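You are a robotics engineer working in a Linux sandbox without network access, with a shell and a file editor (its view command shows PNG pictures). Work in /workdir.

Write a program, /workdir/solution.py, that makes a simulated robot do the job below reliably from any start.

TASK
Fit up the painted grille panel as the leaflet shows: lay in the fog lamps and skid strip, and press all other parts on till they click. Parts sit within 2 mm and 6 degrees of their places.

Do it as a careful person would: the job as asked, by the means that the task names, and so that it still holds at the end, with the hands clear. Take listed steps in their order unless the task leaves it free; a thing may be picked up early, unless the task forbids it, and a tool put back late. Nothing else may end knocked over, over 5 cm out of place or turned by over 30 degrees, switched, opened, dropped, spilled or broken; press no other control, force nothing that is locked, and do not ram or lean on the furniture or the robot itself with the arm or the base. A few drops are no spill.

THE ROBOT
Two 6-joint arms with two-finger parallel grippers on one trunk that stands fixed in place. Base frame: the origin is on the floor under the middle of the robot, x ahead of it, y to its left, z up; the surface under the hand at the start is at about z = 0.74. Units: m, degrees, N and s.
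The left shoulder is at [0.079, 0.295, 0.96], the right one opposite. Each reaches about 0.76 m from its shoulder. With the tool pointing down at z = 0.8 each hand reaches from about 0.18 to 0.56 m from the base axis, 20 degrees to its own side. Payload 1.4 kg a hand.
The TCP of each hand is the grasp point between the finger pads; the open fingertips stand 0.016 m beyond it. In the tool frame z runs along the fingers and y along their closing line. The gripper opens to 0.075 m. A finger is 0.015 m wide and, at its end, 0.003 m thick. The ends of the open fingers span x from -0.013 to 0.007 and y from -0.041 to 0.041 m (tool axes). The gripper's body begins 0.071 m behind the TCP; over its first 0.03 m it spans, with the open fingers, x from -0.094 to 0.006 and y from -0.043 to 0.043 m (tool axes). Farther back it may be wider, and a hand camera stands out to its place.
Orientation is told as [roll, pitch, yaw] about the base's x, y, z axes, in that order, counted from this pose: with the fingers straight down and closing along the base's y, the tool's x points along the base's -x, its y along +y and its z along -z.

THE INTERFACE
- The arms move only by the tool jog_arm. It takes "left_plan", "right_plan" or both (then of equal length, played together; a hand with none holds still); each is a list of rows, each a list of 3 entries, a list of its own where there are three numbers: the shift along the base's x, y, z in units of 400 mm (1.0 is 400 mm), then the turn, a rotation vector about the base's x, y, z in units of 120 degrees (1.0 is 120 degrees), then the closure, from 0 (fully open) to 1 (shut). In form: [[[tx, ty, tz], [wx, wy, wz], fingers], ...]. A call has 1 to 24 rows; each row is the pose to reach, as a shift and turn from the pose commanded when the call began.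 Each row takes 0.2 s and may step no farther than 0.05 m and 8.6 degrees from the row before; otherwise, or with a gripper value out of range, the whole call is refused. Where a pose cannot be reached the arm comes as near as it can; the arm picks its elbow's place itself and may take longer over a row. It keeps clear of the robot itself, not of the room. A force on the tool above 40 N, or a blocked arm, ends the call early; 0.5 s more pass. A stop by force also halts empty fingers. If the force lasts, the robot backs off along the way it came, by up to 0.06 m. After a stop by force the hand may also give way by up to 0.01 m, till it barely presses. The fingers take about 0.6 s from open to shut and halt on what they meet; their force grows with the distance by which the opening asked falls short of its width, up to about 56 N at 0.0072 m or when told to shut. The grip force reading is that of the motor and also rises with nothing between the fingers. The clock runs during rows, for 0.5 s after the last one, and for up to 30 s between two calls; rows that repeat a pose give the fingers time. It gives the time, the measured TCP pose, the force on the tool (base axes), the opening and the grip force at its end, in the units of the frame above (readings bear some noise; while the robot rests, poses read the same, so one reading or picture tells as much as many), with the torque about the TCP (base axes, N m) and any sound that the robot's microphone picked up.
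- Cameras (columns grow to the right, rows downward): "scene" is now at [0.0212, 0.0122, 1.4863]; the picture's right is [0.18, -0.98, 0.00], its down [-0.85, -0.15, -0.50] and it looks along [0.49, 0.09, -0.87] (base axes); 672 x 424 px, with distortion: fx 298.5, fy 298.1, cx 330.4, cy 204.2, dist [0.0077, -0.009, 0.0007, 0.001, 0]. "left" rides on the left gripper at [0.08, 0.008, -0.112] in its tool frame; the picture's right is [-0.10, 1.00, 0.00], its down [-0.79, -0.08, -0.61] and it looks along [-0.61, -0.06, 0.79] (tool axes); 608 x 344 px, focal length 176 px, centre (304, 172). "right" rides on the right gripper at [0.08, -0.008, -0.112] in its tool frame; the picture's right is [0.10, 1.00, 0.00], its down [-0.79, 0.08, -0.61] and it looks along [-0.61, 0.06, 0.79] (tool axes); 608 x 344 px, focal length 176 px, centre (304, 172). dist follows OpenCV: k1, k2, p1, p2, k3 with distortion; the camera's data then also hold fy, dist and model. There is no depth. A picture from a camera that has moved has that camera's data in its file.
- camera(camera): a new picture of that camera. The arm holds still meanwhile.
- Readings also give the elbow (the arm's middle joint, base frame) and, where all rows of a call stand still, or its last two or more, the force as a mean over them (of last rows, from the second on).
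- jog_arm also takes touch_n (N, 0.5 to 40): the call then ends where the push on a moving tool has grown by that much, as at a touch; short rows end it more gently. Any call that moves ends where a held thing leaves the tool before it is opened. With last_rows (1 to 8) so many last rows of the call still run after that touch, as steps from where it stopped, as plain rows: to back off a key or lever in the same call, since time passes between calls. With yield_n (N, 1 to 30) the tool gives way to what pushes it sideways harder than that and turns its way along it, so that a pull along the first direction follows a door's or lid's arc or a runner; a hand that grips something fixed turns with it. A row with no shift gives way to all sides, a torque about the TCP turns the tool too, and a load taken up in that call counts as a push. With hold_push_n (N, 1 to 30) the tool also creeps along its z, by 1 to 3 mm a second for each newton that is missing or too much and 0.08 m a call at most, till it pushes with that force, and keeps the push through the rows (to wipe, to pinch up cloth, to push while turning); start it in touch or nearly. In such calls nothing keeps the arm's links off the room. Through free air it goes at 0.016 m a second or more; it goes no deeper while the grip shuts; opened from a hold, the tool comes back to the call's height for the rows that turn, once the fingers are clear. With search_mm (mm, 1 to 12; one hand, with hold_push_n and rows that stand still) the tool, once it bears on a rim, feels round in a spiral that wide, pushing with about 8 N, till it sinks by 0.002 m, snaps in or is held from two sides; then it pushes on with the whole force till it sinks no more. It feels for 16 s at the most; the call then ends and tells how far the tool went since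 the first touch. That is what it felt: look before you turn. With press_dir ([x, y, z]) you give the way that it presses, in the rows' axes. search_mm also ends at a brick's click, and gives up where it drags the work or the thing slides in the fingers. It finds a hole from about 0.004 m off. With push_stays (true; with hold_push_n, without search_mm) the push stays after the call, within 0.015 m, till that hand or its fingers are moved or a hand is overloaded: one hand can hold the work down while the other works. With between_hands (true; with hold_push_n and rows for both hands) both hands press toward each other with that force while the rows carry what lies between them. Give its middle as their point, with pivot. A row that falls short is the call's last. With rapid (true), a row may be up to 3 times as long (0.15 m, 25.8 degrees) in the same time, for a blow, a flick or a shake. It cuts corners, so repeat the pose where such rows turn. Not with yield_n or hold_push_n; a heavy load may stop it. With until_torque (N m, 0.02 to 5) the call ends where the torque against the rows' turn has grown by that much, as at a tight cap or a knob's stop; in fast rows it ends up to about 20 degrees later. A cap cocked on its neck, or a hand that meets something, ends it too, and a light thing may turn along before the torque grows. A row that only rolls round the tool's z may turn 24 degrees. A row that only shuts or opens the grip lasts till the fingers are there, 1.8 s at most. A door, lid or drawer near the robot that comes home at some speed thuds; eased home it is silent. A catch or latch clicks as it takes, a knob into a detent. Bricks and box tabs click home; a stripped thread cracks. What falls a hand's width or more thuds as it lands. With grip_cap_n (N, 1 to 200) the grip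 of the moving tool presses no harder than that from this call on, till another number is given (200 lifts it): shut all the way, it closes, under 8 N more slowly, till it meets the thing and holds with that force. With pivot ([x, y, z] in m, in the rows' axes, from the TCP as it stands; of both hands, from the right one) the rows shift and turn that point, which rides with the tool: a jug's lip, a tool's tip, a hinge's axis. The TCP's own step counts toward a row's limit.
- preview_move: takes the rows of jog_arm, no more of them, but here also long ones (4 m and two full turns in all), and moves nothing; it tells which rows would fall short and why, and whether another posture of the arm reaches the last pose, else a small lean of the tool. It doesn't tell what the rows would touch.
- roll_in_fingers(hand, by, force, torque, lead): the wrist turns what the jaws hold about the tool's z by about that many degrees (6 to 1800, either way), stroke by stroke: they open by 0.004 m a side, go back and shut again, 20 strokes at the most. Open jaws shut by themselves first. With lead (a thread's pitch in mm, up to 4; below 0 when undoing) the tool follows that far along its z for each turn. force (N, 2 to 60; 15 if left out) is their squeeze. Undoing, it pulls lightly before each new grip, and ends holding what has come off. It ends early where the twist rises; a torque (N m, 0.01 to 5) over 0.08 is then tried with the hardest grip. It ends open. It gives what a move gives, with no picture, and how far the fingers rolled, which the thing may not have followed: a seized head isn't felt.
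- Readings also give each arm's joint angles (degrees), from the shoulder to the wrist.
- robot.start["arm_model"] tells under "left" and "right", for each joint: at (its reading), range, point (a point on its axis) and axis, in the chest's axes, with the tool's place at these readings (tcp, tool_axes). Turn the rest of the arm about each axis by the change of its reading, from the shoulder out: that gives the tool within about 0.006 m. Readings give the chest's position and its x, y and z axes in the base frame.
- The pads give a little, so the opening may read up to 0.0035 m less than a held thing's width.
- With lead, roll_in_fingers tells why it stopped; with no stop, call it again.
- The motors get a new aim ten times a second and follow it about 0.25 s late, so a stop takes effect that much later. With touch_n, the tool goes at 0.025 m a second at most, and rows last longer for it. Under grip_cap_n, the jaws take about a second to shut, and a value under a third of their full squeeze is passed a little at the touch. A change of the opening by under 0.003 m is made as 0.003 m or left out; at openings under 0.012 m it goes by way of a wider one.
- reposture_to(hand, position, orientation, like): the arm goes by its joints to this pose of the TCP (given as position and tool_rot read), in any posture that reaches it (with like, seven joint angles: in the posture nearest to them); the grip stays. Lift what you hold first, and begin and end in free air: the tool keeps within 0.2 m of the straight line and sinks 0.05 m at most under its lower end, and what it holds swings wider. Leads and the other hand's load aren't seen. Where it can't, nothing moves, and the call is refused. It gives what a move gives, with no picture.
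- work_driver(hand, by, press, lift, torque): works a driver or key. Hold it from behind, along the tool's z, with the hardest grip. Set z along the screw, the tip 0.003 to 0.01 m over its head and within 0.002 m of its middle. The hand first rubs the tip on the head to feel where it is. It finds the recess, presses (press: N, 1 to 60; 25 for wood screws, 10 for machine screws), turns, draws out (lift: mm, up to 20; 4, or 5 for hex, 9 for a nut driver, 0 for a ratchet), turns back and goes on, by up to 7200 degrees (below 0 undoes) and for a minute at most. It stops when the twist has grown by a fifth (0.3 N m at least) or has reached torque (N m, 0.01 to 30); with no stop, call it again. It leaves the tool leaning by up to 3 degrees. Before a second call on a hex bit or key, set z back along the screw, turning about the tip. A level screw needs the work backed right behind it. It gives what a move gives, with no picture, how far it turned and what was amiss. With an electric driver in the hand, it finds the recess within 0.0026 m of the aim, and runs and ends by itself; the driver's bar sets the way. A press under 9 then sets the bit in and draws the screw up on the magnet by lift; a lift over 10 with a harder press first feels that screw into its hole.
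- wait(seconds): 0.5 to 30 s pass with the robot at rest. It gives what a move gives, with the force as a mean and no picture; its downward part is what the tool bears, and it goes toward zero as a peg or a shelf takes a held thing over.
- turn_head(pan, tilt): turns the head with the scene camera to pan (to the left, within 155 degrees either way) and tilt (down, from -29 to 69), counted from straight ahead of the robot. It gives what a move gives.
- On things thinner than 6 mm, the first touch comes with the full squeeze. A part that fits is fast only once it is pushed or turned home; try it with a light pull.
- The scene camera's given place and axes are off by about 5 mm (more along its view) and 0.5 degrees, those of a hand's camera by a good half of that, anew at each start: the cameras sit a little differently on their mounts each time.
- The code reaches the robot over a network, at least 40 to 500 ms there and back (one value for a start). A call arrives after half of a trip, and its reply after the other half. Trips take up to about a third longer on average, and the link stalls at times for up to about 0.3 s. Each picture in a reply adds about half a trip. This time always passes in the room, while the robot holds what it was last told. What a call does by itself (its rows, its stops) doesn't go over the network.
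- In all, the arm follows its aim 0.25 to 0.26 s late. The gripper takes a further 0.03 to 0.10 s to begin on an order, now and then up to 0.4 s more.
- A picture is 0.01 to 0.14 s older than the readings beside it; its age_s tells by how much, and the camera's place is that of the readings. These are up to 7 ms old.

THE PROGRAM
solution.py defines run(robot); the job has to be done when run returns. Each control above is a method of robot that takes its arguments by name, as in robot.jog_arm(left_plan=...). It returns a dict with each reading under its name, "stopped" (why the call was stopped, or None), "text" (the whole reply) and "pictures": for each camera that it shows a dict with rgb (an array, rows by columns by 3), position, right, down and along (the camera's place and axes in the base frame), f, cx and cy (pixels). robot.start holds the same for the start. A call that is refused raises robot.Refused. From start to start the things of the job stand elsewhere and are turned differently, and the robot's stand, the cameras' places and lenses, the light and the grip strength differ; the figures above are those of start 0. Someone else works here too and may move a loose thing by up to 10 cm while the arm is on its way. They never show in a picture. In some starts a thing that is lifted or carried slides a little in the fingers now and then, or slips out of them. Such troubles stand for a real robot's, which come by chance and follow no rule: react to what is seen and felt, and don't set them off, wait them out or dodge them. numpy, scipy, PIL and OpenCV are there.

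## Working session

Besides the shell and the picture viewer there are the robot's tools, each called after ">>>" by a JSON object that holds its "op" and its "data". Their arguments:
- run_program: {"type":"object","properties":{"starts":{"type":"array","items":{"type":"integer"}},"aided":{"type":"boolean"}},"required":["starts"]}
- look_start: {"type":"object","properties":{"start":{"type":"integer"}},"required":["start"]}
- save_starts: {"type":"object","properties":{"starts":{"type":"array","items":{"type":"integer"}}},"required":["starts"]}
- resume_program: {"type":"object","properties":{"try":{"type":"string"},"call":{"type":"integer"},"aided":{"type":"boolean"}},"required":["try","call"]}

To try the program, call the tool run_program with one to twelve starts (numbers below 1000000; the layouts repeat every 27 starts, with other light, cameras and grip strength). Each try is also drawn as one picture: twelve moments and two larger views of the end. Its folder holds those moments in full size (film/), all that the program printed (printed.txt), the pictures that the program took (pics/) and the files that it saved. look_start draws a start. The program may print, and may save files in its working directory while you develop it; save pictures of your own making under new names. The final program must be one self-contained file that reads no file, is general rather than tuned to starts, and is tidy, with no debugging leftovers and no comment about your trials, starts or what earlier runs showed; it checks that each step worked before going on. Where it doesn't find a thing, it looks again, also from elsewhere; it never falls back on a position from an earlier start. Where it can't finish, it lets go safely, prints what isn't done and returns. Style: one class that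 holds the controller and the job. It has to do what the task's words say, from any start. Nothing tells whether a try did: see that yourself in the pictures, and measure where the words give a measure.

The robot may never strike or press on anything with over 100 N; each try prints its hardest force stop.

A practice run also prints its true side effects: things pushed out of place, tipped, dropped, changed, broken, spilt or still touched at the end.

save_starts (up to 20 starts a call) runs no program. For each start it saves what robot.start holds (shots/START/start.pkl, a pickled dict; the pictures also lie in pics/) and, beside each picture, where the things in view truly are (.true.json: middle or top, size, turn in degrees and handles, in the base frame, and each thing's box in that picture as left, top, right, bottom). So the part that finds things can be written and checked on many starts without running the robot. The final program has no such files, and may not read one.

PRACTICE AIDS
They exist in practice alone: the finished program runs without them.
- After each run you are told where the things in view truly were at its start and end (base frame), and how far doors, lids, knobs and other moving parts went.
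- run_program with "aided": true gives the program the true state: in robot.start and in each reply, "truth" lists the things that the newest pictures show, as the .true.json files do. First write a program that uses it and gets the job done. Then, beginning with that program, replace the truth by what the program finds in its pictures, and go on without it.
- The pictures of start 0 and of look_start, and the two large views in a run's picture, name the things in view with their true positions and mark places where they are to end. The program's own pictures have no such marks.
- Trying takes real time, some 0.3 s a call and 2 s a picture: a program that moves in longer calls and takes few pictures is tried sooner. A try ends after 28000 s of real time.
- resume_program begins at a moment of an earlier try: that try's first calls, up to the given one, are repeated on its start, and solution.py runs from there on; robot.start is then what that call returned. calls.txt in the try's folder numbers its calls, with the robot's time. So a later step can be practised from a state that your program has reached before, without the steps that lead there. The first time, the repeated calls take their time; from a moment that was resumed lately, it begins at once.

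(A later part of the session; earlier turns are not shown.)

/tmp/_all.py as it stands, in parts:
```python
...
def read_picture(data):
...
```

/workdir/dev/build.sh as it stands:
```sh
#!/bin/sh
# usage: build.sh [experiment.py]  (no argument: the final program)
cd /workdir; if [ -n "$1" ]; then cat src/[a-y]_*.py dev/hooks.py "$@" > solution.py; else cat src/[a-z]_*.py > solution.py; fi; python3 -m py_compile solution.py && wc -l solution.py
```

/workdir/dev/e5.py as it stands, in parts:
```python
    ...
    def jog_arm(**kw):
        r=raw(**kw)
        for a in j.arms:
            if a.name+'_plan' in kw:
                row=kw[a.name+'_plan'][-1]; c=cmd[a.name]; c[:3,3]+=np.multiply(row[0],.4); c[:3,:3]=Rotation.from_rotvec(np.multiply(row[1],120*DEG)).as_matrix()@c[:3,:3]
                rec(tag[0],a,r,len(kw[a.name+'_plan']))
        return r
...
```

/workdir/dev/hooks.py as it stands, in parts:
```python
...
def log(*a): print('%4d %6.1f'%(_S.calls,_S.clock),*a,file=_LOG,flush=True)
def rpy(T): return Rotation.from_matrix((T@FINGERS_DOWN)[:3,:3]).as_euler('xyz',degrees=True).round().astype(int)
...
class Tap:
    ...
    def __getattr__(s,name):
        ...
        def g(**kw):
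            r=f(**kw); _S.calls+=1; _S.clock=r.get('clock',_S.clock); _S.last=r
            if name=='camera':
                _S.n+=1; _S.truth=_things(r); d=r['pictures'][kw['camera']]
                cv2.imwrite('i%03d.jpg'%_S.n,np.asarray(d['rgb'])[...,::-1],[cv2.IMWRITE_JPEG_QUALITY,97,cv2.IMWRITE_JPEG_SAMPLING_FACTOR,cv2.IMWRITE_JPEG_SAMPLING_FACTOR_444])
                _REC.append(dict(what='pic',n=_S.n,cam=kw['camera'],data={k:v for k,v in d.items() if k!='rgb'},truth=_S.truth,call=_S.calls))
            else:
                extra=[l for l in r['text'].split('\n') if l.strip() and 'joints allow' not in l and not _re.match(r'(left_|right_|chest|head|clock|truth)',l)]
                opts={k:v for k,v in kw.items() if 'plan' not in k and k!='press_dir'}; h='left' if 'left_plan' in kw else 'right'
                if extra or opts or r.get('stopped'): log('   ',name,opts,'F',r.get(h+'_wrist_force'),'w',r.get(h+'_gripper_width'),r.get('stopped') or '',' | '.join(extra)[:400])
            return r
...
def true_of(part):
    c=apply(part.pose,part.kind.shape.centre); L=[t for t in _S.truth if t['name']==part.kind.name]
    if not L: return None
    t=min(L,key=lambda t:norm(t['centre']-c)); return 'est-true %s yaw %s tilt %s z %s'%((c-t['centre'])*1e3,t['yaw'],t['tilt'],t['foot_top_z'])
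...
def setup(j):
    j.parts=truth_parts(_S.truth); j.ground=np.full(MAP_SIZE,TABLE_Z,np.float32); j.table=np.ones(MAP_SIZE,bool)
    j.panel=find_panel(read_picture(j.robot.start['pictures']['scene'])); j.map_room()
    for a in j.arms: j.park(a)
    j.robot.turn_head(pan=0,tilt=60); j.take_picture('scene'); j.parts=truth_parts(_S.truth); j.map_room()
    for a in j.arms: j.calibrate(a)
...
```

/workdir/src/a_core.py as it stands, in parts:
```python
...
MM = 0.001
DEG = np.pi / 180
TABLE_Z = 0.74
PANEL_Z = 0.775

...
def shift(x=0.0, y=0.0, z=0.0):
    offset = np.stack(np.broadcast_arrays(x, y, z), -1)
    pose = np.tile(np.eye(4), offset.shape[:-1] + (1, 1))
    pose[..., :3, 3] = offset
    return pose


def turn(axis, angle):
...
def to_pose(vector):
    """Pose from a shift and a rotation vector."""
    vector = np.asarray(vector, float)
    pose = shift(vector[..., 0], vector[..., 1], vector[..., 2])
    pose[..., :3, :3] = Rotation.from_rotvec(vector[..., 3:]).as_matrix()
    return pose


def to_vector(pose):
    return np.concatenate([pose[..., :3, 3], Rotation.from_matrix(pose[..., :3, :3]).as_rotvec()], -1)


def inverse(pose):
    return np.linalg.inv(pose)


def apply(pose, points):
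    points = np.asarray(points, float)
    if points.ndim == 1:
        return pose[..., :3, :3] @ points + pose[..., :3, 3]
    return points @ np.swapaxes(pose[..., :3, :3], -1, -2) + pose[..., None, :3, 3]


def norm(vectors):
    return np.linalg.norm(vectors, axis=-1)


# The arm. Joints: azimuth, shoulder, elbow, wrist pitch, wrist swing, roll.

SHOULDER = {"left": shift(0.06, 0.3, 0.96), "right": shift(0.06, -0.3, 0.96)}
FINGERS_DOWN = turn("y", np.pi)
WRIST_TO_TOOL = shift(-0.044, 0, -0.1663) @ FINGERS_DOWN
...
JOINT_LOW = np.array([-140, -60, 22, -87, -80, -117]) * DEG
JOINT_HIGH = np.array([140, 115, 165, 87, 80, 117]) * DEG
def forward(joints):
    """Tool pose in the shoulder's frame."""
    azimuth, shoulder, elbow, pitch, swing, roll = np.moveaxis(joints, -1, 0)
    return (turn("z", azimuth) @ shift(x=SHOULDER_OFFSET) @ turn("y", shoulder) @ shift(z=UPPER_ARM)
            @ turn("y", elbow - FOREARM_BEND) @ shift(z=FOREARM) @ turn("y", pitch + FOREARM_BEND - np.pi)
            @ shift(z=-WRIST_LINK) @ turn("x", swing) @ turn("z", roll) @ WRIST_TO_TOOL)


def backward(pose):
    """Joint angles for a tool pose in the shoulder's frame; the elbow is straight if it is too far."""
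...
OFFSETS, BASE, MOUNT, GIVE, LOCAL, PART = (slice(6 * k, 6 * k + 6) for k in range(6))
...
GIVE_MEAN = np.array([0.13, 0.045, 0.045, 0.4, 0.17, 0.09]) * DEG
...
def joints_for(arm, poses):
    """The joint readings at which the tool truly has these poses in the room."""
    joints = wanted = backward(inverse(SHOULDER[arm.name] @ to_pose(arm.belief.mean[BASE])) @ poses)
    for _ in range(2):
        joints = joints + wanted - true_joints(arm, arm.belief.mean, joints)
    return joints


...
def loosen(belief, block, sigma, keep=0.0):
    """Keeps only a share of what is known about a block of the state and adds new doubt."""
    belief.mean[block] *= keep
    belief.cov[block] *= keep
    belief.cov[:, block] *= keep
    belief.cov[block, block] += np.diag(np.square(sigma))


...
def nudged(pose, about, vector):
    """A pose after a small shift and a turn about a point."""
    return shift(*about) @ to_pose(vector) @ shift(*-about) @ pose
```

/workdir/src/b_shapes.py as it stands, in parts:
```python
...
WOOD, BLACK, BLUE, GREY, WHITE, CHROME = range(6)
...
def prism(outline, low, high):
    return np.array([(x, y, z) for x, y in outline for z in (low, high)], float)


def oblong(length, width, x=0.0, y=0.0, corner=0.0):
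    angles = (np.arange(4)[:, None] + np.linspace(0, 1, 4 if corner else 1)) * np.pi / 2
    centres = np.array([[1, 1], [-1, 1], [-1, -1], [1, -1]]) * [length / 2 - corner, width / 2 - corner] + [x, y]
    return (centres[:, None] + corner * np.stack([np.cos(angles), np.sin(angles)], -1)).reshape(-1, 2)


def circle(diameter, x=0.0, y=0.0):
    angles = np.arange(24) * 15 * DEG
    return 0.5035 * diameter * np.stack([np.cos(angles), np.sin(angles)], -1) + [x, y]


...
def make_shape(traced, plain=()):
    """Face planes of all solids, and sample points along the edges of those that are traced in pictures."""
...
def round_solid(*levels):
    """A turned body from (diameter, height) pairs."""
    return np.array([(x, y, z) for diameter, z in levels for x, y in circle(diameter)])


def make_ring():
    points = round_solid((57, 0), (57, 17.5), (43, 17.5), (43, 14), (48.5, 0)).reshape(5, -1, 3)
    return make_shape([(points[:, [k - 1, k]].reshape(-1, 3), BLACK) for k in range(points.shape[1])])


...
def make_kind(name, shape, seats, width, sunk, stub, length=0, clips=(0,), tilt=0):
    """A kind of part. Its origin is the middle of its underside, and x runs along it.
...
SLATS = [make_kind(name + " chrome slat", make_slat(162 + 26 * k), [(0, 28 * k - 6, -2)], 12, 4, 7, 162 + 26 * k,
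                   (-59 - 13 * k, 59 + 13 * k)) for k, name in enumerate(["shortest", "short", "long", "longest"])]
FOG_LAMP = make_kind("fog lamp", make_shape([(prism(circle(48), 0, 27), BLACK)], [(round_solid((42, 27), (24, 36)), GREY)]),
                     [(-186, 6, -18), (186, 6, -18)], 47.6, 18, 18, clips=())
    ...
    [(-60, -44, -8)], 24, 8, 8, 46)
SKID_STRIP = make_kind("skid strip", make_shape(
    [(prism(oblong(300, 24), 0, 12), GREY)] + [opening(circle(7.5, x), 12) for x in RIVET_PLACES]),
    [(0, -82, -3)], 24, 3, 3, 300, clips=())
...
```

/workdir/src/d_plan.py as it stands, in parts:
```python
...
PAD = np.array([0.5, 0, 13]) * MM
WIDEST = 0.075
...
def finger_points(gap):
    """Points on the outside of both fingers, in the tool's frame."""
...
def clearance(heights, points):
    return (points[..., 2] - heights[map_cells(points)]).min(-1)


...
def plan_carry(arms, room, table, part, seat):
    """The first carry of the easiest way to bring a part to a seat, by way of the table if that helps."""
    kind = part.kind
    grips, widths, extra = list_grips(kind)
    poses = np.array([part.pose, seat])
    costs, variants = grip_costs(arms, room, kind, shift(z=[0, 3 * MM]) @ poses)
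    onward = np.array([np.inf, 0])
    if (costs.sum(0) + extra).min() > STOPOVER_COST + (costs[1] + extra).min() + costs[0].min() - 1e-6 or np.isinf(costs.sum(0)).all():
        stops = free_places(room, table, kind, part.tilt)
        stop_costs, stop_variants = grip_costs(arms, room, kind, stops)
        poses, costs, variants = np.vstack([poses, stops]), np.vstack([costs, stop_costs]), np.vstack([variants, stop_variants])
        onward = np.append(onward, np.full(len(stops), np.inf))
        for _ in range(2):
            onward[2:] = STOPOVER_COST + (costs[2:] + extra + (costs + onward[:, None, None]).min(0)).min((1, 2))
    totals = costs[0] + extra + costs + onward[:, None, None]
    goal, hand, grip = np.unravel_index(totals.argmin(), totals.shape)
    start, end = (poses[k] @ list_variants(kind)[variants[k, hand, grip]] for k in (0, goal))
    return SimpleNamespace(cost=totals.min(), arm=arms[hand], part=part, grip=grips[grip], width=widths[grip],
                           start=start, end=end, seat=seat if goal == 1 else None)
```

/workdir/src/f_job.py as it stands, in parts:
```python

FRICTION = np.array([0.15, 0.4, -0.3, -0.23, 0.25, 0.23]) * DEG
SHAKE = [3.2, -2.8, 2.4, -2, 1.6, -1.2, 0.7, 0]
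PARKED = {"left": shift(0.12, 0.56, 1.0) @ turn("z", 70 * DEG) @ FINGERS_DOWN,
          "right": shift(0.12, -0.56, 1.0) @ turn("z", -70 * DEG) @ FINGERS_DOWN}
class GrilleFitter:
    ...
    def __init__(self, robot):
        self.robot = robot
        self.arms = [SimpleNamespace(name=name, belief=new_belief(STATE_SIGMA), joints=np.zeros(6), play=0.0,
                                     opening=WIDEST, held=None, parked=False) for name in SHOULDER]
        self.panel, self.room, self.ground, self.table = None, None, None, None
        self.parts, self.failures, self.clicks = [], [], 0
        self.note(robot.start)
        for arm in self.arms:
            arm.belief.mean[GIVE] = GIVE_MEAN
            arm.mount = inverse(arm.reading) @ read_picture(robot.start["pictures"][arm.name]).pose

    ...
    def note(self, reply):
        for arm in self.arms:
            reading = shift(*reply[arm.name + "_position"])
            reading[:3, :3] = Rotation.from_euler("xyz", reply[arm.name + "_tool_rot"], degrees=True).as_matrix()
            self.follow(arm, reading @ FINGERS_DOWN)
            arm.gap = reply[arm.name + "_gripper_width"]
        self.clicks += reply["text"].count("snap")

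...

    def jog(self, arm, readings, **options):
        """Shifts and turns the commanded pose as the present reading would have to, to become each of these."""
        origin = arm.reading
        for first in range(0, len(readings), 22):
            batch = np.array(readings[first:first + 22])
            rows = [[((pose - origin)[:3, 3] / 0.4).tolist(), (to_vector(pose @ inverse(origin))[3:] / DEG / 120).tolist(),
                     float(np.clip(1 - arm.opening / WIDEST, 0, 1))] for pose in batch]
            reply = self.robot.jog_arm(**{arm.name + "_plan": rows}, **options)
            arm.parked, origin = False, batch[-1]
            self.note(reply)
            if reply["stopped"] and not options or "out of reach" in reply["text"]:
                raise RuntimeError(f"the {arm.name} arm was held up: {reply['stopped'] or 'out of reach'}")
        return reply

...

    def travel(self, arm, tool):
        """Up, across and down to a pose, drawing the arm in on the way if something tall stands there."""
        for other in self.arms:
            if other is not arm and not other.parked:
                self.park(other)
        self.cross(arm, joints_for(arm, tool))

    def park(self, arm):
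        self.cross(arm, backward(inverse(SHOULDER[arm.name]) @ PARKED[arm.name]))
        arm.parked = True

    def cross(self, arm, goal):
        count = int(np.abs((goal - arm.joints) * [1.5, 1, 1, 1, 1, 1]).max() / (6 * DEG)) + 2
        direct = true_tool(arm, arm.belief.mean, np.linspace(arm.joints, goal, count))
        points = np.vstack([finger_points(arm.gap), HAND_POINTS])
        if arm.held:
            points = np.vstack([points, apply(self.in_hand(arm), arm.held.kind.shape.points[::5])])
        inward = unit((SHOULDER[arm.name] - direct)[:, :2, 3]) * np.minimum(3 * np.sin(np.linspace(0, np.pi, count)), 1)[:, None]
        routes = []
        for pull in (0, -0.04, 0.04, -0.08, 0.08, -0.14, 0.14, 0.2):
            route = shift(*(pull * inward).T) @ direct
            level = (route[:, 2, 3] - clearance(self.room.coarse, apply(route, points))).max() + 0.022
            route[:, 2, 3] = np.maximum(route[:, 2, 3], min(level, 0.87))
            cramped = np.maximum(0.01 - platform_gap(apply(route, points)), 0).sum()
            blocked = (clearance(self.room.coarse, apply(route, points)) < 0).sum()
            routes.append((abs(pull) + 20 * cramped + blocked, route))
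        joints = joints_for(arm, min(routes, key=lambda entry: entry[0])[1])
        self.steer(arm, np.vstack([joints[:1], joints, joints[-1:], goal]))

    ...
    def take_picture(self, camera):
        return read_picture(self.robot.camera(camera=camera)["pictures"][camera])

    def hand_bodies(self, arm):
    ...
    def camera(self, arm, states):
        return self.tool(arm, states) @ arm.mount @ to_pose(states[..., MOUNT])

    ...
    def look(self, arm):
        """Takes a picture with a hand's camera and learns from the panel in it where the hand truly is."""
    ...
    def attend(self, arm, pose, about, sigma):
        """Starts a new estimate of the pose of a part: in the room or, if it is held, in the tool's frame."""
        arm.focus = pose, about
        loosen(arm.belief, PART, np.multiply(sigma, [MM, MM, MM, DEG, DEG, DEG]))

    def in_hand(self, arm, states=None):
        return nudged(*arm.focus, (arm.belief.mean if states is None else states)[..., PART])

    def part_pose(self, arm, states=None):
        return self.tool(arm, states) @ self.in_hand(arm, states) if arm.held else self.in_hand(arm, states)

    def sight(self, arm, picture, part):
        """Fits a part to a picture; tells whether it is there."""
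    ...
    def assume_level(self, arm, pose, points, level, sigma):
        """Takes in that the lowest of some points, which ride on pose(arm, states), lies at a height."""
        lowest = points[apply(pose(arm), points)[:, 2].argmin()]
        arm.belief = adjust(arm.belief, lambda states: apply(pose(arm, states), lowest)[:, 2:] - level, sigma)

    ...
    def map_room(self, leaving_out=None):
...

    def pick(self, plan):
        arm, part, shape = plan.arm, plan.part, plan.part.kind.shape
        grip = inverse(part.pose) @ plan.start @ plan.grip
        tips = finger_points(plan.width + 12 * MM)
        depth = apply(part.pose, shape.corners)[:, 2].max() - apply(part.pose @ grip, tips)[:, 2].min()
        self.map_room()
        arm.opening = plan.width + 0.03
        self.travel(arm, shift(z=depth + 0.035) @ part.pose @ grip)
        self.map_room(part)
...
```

View /workdir/v/a.png

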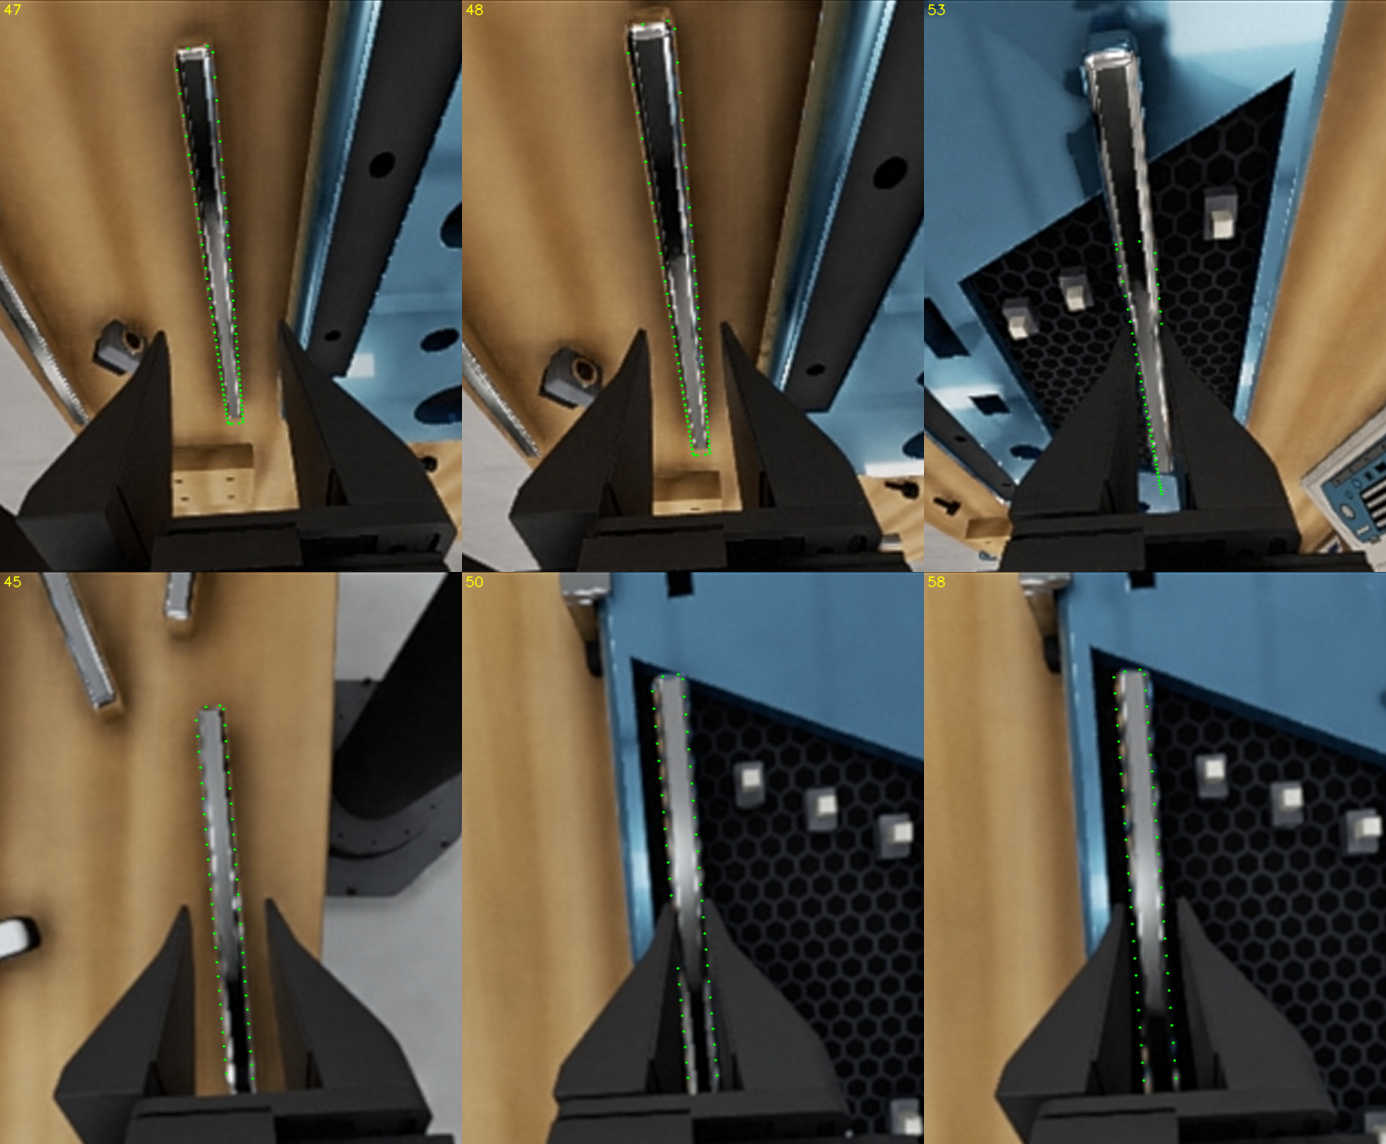

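```bash
cd /workdir
python3 - <<'EOF'
s=open('src/a_core.py').read()
s=s.replace("PANEL_Z = 0.775","PANEL_Z = 0.774")
s=s.replace('''def norm(vectors):
    return np.linalg.norm(vectors, axis=-1)
''','''def norm(vectors):
    return np.linalg.norm(vectors, axis=-1)


def difference(pose, origin):
    """The shift and the rotation vector that lead from one pose to another."""
    return np.concatenate([(pose - origin)[..., :3, 3], to_vector(pose @ inverse(origin))[..., 3:]], -1)
''')
open('src/a_core.py','w').write(s)
s=open('src/b_shapes.py').read()
s=s.replace("-35, 0)","-34, 0)")
a=s.index('FOG_LAMP = '); b=s.index('SKID_STRIP = ')
s=s[:a]+'''FOG_LAMP = make_kind("fog lamp", make_shape([(prism(circle(48), 0, 27), BLACK)], [(round_solid((36, 27), (24, 36)), WHITE)]),
                     [(-186, 6, -13), (186, 6, -13)], 48, 13, 13, clips=())
LAMP_RING = make_kind("lamp ring", make_ring(), [(-186, 6, 0), (186, 6, 0)], 57, 3, 14)
RUNNING_LAMP = make_kind("running lamp", make_shape(
    [(prism(oblong(61, 9), 0, 7), BLACK), (prism(oblong(72, 16, corner=4), 7, 16), BLACK),
     (prism(oblong(68, 12, corner=3), 16, 19), WHITE)]), [(-188, 72, -7), (188, 72, -7)], 16, 7, 7, 72)
SENSOR = make_kind("parking sensor", make_shape(
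    [(prism(circle(16.4), 0, 12), BLACK), (round_solid((21.6, 11.5), (21.6, 19.2), (17.6, 21)), BLUE)]),
    [(-124, -30, -12), (124, -30, -12)], 22, 12, 12)
TOWING_COVER = make_kind("towing eye cover", make_shape(
    [(prism(circle(21.4), 0, 8), BLACK), (round_solid((30.6, 8), (30.6, 14.2), (26.5, 17)), BLUE)]),
    [(60, -44, -8)], 31, 8, 8)
FRONT_CAMERA = make_kind("front camera", make_shape(
    [(prism(oblong(19.6, 15.4), 0, 11), BLACK), (prism(oblong(26, 22, corner=2), 11, 21.2), CHROME)],
    [(round_solid((13, 21), (13, 24), (4, 27)), CHROME)]), [(0, -44, -11)], 22, 11, 11, 26, tilt=90)
RADAR_COVER = make_kind("radar cover", make_shape(
    [(prism(oblong(35.4, 15.4), 0, 7), BLACK),
     (np.vstack([prism(oblong(45.6, 23.4, corner=3), 8, 15), prism(oblong(40, 18), 7, 17)]), BLACK)]),
    [(-60, -44, -7)], 24, 7, 7, 46)
'''+s[b:]
open('src/b_shapes.py','w').write(s)

s=open('src/f_job.py').read()
s=s.replace('''FRICTION = np.array([0.15, 0.4, -0.3, -0.23, 0.25, 0.23]) * DEG
SHAKE = [3.2, -2.8, 2.4, -2, 1.6, -1.2, 0.7, 0]
''','''FRICTION = np.array([0.17, 0.33, 0.26, 0.15, 0.19, 0.16]) * DEG
STIFFNESS = np.array([80, 80, 80, 10, 10, 10])
''')
s=s.replace('''            arm.belief.mean[GIVE] = GIVE_MEAN
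''','''            arm.belief.mean[GIVE], arm.command = GIVE_MEAN, arm.reading
''')
a=s.index('    def jog('); b=s.index('    def travel(')
s=s[:a]+'''    def jog(self, arm, waypoints, speed):
        """Commands a list of joint angles; raises if the arm is stopped on the way."""
        poses = [arm.command]
        for goal in SHOULDER[arm.name] @ forward(np.clip(waypoints, JOINT_LOW, JOINT_HIGH)):
            step = to_vector(inverse(poses[-1]) @ goal)
            count = int(max(5 * norm(step[:3]) / speed, norm(step[3:]) / (8 * DEG))) + 1
            poses += list(poses[-1] @ to_pose(np.outer(np.arange(1, count + 1) / count, step)))
        for first in range(1, len(poses), 24):
            batch = np.array(poses[first:first + 24])
            rows = [[(step[:3] / 0.4).tolist(), (step[3:] / DEG / 120).tolist(), max(1 - arm.opening / WIDEST, 0)]
                    for step in difference(batch, arm.command)]
            reply = self.robot.jog_arm(**{arm.name + "_plan": rows})
            self.note(reply)
            arm.parked, arm.command = False, batch[-1]
            if reply["stopped"] or "out of reach" in reply["text"]:
                arm.command = arm.reading
                raise RuntimeError(f"the {arm.name} arm was held up: {reply['stopped'] or 'out of reach'}")

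    def steer(self, arm, waypoints, speed, free=True):
        """Goes through joint readings, leading each joint by its friction. Returns how far off the tool ends."""
        lead = np.clip(backward(inverse(SHOULDER[arm.name]) @ arm.command) - arm.joints, -FRICTION, FRICTION)
        commands = []
        for last, joints in zip([arm.joints, *waypoints], waypoints):
            sliding = FRICTION * np.sign(joints - last)
            lead = sliding + (lead - sliding) * np.exp(-np.abs(joints - last) / (0.15 * DEG))
            commands.append(joints + lead)
        self.jog(arm, commands + commands[-1:] * 2, speed)
        error = difference(arm.reading, SHOULDER[arm.name] @ forward(np.clip(waypoints[-1], JOINT_LOW, JOINT_HIGH)))
        if free and norm(error[:3]) < 8 * MM:
            arm.command = nudged(arm.command, arm.command[:3, 3], 0.3 * error)
        return error[:3]

    def go(self, arm, *tools, speed=0.06, free=True):
        """Takes the tool along straight lines through poses in the room."""
        route = [self.tool(arm)]
        for tool in tools:
            step = to_vector(inverse(route[-1]) @ tool)
            count = int(6 * norm(step[:3]) / speed) + 1
            route += list(route[-1] @ to_pose(np.outer(np.arange(1, count + 1) / count, step)))
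        return self.steer(arm, joints_for(arm, np.array(route[1:])), 0.2, free)

    def set_jaws(self, arm, opening):
        arm.opening = opening
        self.jog(arm, [arm.joints] * 5, 0.2)

    def rise(self, arm, height):
        self.go(arm, shift(z=height) @ self.tool(arm))

    def touch_down(self, arm, tool):
        """Lowers the tool a little past a pose, and farther if need be, until something bears it."""
        for beyond in (5 * MM, 10 * MM, 16 * MM):
            if self.go(arm, shift(z=-beyond) @ tool, speed=0.04, free=False)[2] > 2.5 * MM:
                return
        raise RuntimeError(f"the {arm.name} hand met nothing on its way down")

    def press(self, arm, forces=(12, 20, 27, 33)):
        """Bears straight down, harder each time, until there is a click; tells whether there was one."""
        joints, clicks, gain = arm.joints, self.clicks, 1.0
        heights = apply(forward(joints + 1e-5 * np.eye(7, 6)), PAD)[:, 2]
        per_newton = (heights[6] - heights[:6]) / 1e-5 / STIFFNESS
        for force in forces:
            self.jog(arm, [joints + gain * force * per_newton] * 3, 0.06)
            gain = np.clip(gain * force / max(norm(arm.force), 1), 0.6, 1.3)
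            if self.clicks > clicks:
                break
        self.jog(arm, [arm.joints - 0.08 * norm(arm.force) * per_newton] * 3, 0.06)
        return self.clicks > clicks

'''+s[b:]
s=s.replace('''            arm.gap = reply[arm.name + "_gripper_width"]
''','''            arm.gap, arm.force = reply[arm.name + "_gripper_width"], np.array(reply[arm.name + "_wrist_force"])
''')
s=s.replace("self.steer(arm, np.vstack([joints[:1], joints, joints[-1:], goal]))","self.steer(arm, np.vstack([joints[:1], joints, joints[-1:], goal]), 0.12 if arm.held else 0.22)")
s=s.replace('''        return read_picture(self.robot.camera(camera=camera)["pictures"][camera])
''','''        reply = self.robot.camera(camera=camera)
        self.clicks += reply["text"].count("snap")
        return read_picture(reply["pictures"][camera])
''')
a=s.index('    def pick(')
s=s[:a]+'''    def hover(self, plan, height):
        """The pose over a part from which the fingers come down round it."""
        grasp = plan.part.pose @ plan.approach
        top = apply(plan.part.pose, plan.part.kind.shape.corners)[:, 2].max()
        return shift(z=top + height - apply(grasp, finger_points(plan.width + 0.02))[:, 2].min()) @ grasp

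    def inspect(self, plan):
        """Looks closely at a part on the table."""
        arm, part, kind = plan.arm, plan.part, plan.part.kind
        self.map_room()
        arm.opening = plan.width + 0.02
        self.travel(arm, self.hover(plan, 0.03))
        yaw_doubt = 15 if part.tilt else 0.5 / kind.length if kind.length else 0
        self.attend(arm, part.pose, apply(part.pose, kind.shape.centre), [6, 6, 0, 0, 0, yaw_doubt])
        if not self.sight(arm, self.look(arm), part):
            raise RuntimeError(f"the {kind.name} isn't where it was")

    def pick(self, plan):
        arm, part = plan.arm, plan.part
        self.map_room(part)
        arm.opening = plan.width + next((spare for spare in (16 * MM, 12 * MM, 9 * MM) if clearance(
            self.room.fine, apply(part.pose @ plan.approach, finger_points(plan.width + spare + 4 * MM))) > 0), 6 * MM)
        self.go(arm, self.hover(plan, 0.008))
        self.sight(arm, self.look(arm), part)
        grasp, tips = part.pose @ plan.approach, finger_points(arm.gap)
        self.go(arm, self.hover(plan, 0.004), free=False)
        self.touch_down(arm, shift(z=TABLE_Z - apply(grasp, tips)[:, 2].min()) @ grasp)
        if apply(self.tool(arm), tips)[:, 2].min() > TABLE_Z + 8 * MM:
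            raise RuntimeError(f"the fingers met something beside the {part.kind.name}")
        self.assume_level(arm, self.tool, tips, TABLE_Z + 0.2 * MM, 0.4 * MM)
        self.sight(arm, self.look(arm), part)
        for _ in range(4):
            if norm(self.go(arm, part.pose @ plan.approach, free=not part.tilt)) < MM:
                break
        self.set_jaws(arm, 0)
        if abs(arm.gap + MM - plan.width) > 1.5 * MM:
            raise RuntimeError(f"the fingers missed the {part.kind.name}")
        slip = to_vector(shift(*-PAD) @ inverse(self.tool(arm)) @ part.pose @ plan.approach @ shift(*PAD))
        arm.held = part
        self.attend(arm, nudged(inverse(plan.grip), PAD, slip * [1, 0, 1, 0, 1, 0]), PAD, [0.7, 0.4, 0.4, 1, 1, 1])
        self.sight(arm, self.look(arm), part)
        self.rise(arm, 0.015)

    def check_grip(self, arm):
        """Looks where the held part is against the hand and the panel; it may have slid in the fingers."""
        picture = self.look(arm)
        loosen(arm.belief, PART, [0.2 * MM, 0.05 * MM, 0.1 * MM, 0.1 * DEG, 0.4 * DEG, 0.1 * DEG], 1)
        self.sight(arm, picture, arm.held)

    def holding_at(self, arm, pose, height=0.0):
        return shift(z=height) @ pose @ inverse(self.in_hand(arm))

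    def insert(self, plan):
        """Dips the held part at its place, and at points round it, until it sinks in."""
        arm, kind = plan.arm, plan.part.kind
        self.travel(arm, self.holding_at(arm, plan.end, kind.stub + 0.016))
        self.check_grip(arm)
        self.go(arm, self.holding_at(arm, plan.end, kind.stub + 0.005))
        drift = np.zeros(6)
        for dip in range(30):
            self.check_grip(arm)
            aim = shift(*0.4 * MM * dip**0.5 * turn("z", 2.4 * dip)[:2, 0]) @ plan.end
            led = nudged(aim, aim[:3, 3], -drift)
            self.go(arm, self.holding_at(arm, self.part_pose(arm), 4 * MM * (dip > 0)),
                    *[self.holding_at(arm, led, kind.stub + height * MM) for height in (4, 3, -9)], speed=0.03, free=False)
            error = difference(self.part_pose(arm), aim)
            if error[2] < max(kind.stub - 4.5 * MM, 1.2 * MM):
                return
            drift += 0.5 * error * [1, 1, 0, 0, 0, 1]
        raise RuntimeError(f"the {kind.name} doesn't go in")

    def let_go(self, arm):
        self.set_jaws(arm, arm.gap + 0.01)
        arm.held = None
        self.rise(arm, 0.04)
'''
open('src/f_job.py','w').write(s)
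s=open('src/d_plan.py').read()
s=s.replace("start=start, end=end,","approach=inverse(part.pose) @ start @ grips[grip], end=end,")
open('src/d_plan.py','w').write(s)
EOF
cat > dev/e6.py <<'EOF'
def body(j):
    setup(j); _steer=j.steer; _cg=j.check_grip; cur=[None]
    def steer(arm,w,speed,free=True):
        e=_steer(arm,w,speed,free); log('      steer',len(w),free,e/MM,'F',arm.force); return e
    def cg(arm): _cg(arm); log('  at',difference(j.part_pose(arm),cur[0].end)/U,'grip',(to_vector(j.in_hand(arm)@cur[0].grip)/U),true_of(arm.held))
    j.steer=steer; j.check_grip=cg
    for kind in [SLATS[3],SLATS[0],FOG_LAMP,LAMP_RING,RUNNING_LAMP,SENSOR,TOWING_COVER,FRONT_CAMERA,RADAR_COVER,SKID_STRIP]:
      try:
        plans=[]
        for p in j.parts:
            if p.kind is kind: j.map_room(p); plans.append(plan_carry(j.arms,j.room,j.table,p,j.panel@kind.seats[-1 if kind is SENSOR else 0]))
        plan=cur[0]=min(plans,key=lambda p:p.cost); arm,part=plan.arm,plan.part
        log('PART',kind.name,arm.name,plan.cost.round(),rpy(part.pose@plan.approach),rpy(plan.end@plan.grip))
        if plan.seat is None: continue
        j.inspect(plan); j.pick(plan); log('picked gap',arm.gap,true_of(part))
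        j.insert(plan); j.check_grip(arm)
        log('pressed',j.press(arm) if len(kind.clips) else j.press(arm,(4,7))); j.check_grip(arm)
        j.let_go(arm); part.fitted=True; part.pose=plan.seat; j.look(arm); log('END',true_of(part))
      except RuntimeError as e:
        log('FAIL',e); j.let_go(arm)
    for a in j.arms: j.park(a)
    j.take_picture('scene')
EOF
sed -i "s/if l.strip() and 'joints allow' not in l and not/if l.strip() and 'joints allow' not in l and not/" dev/hooks.py; dev/build.sh dev/e6.py
```

```text
1006 solution.py
```

>>> {"op": "run_program", "data": {"starts": [8,13], "aided": true}}

```text
start 8: the program ran to its end; ended at 579 s after 303 calls; force stops 0; side effects: none; picture: runs/012_start8/film.png
truly, at the start (base frame, m): fog lamp middle [0.621, 0.369, 0.758], turned -78.0 degrees; fog lamp middle [0.254, 0.357, 0.758], turned -122.0 degrees; skid strip middle [0.456, -0.488, 0.746], turned 7.0 degrees; longest chrome slat middle [0.229, 0.141, 0.747], turned -91.0 degrees; long chrome slat middle [0.332, -0.073, 0.747], turned 95.0 degrees; short chrome slat middle [0.23, -0.089, 0.747], turned -89.0 degrees; shortest chrome slat middle [0.42, 0.351, 0.747], turned 32.0 degrees; lamp ring middle [0.542, 0.554, 0.749], turned 129.0 degrees; lamp ring middle [0.432, 0.492, 0.749], turned -26.0 degrees; running lamp middle [0.548, 0.348, 0.749], turned 85.0 degrees; running lamp middle [0.327, 0.14, 0.749], turned -67.0 degrees; parking sensor middle [0.592, -0.201, 0.75], turned 95.0 degrees; parking sensor middle [0.675, -0.314, 0.75], turned -44.0 degrees; radar cover middle [0.448, -0.41, 0.748], turned -106.0 degrees; front camera middle [0.274, -0.101, 0.751], turned 131.0 degrees; towing eye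 cover middle [0.249, -0.38, 0.748], turned -111.0 degrees
truly, at the end (base frame, m): fog lamp middle [0.621, 0.369, 0.758], turned -78.0 degrees; fog lamp middle [0.461, 0.237, 0.776], turned -29.0 degrees; skid strip middle [0.381, 0.048, 0.777], turned 92.0 degrees; longest chrome slat middle [0.54, 0.053, 0.779], turned -88.0 degrees; long chrome slat middle [0.332, -0.073, 0.747], turned 95.0 degrees; short chrome slat middle [0.23, -0.089, 0.747], turned -89.0 degrees; shortest chrome slat middle [0.42, 0.351, 0.747], turned 32.0 degrees; lamp ring middle [0.542, 0.554, 0.749], turned 129.0 degrees; lamp ring middle [0.462, 0.236, 0.783], turned 1.0 degrees; running lamp middle [0.528, 0.241, 0.776], turned 92.0 degrees; running lamp middle [0.327, 0.14, 0.749], turned -67.0 degrees; parking sensor middle [0.437, -0.075, 0.772], turned -179.0 degrees; parking sensor middle [0.675, -0.314, 0.75], turned -44.0 degrees; radar cover middle [0.416, 0.109, 0.775], turned 92.0 degrees; front camera middle [0.274, -0.101, 0.751], turned 131.0 degrees; towing eye cover middle [0.421, -0.011, 0.775], turned 3.0 degrees

start 13: the program ran to its end; ended at 809 s after 490 calls; force stops 0; side effects: none; picture: runs/012_start13/film.png
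truly, at the start (base frame, m): fog lamp middle [0.481, 0.292, 0.758], turned -177.0 degrees; fog lamp middle [0.67, 0.464, 0.758], turned 7.0 degrees; skid strip middle [0.421, -0.425, 0.746], turned 178.0 degrees; longest chrome slat middle [0.266, 0.289, 0.747], turned 93.0 degrees; long chrome slat middle [0.313, -0.129, 0.747], turned -98.0 degrees; short chrome slat middle [0.269, 0.044, 0.747], turned -100.0 degrees; shortest chrome slat middle [0.343, 0.092, 0.747], turned -70.0 degrees; lamp ring middle [0.643, 0.21, 0.749], turned 6.0 degrees; lamp ring middle [0.479, 0.469, 0.749], turned -46.0 degrees; running lamp middle [0.387, 0.268, 0.749], turned 16.0 degrees; running lamp middle [0.578, 0.315, 0.749], turned 79.0 degrees; parking sensor middle [0.365, -0.238, 0.75], turned -92.0 degrees; parking sensor middle [0.554, -0.512, 0.75], turned 80.0 degrees; radar cover middle [0.61, -0.277, 0.748], turned -154.0 degrees; front camera middle [0.494, -0.291, 0.751], turned -12.0 degrees; towing eye cover middle [0.625, -0.407, 0.748], turned -89.0 degrees
truly, at the end (base frame, m): fog lamp middle [0.491, 0.186, 0.776], turned -107.0 degrees; fog lamp middle [0.67, 0.464, 0.758], turned 7.0 degrees; skid strip middle [0.384, 0.004, 0.78], turned -93.0 degrees; longest chrome slat middle [0.554, -0.004, 0.78], turned 87.0 degrees; long chrome slat middle [0.313, -0.129, 0.747], turned -98.0 degrees; short chrome slat middle [0.269, 0.044, 0.747], turned -100.0 degrees; shortest chrome slat middle [0.47, 0.0, 0.779], turned -93.0 degrees; lamp ring middle [0.643, 0.21, 0.749], turned 6.0 degrees; lamp ring middle [0.491, 0.186, 0.783], turned -33.0 degrees; running lamp middle [0.557, 0.185, 0.776], turned 88.0 degrees; running lamp middle [0.578, 0.315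, 0.749], turned 79.0 degrees; parking sensor middle [0.441, -0.122, 0.772], turned -33.0 degrees; parking sensor middle [0.554, -0.512, 0.75], turned 80.0 degrees; radar cover middle [0.436, 0.062, 0.776], turned -92.0 degrees; front camera middle [0.433, 0.002, 0.777], turned 89.0 degrees; towing eye cover middle [0.43, -0.058, 0.775], turned -108.0 degrees
```

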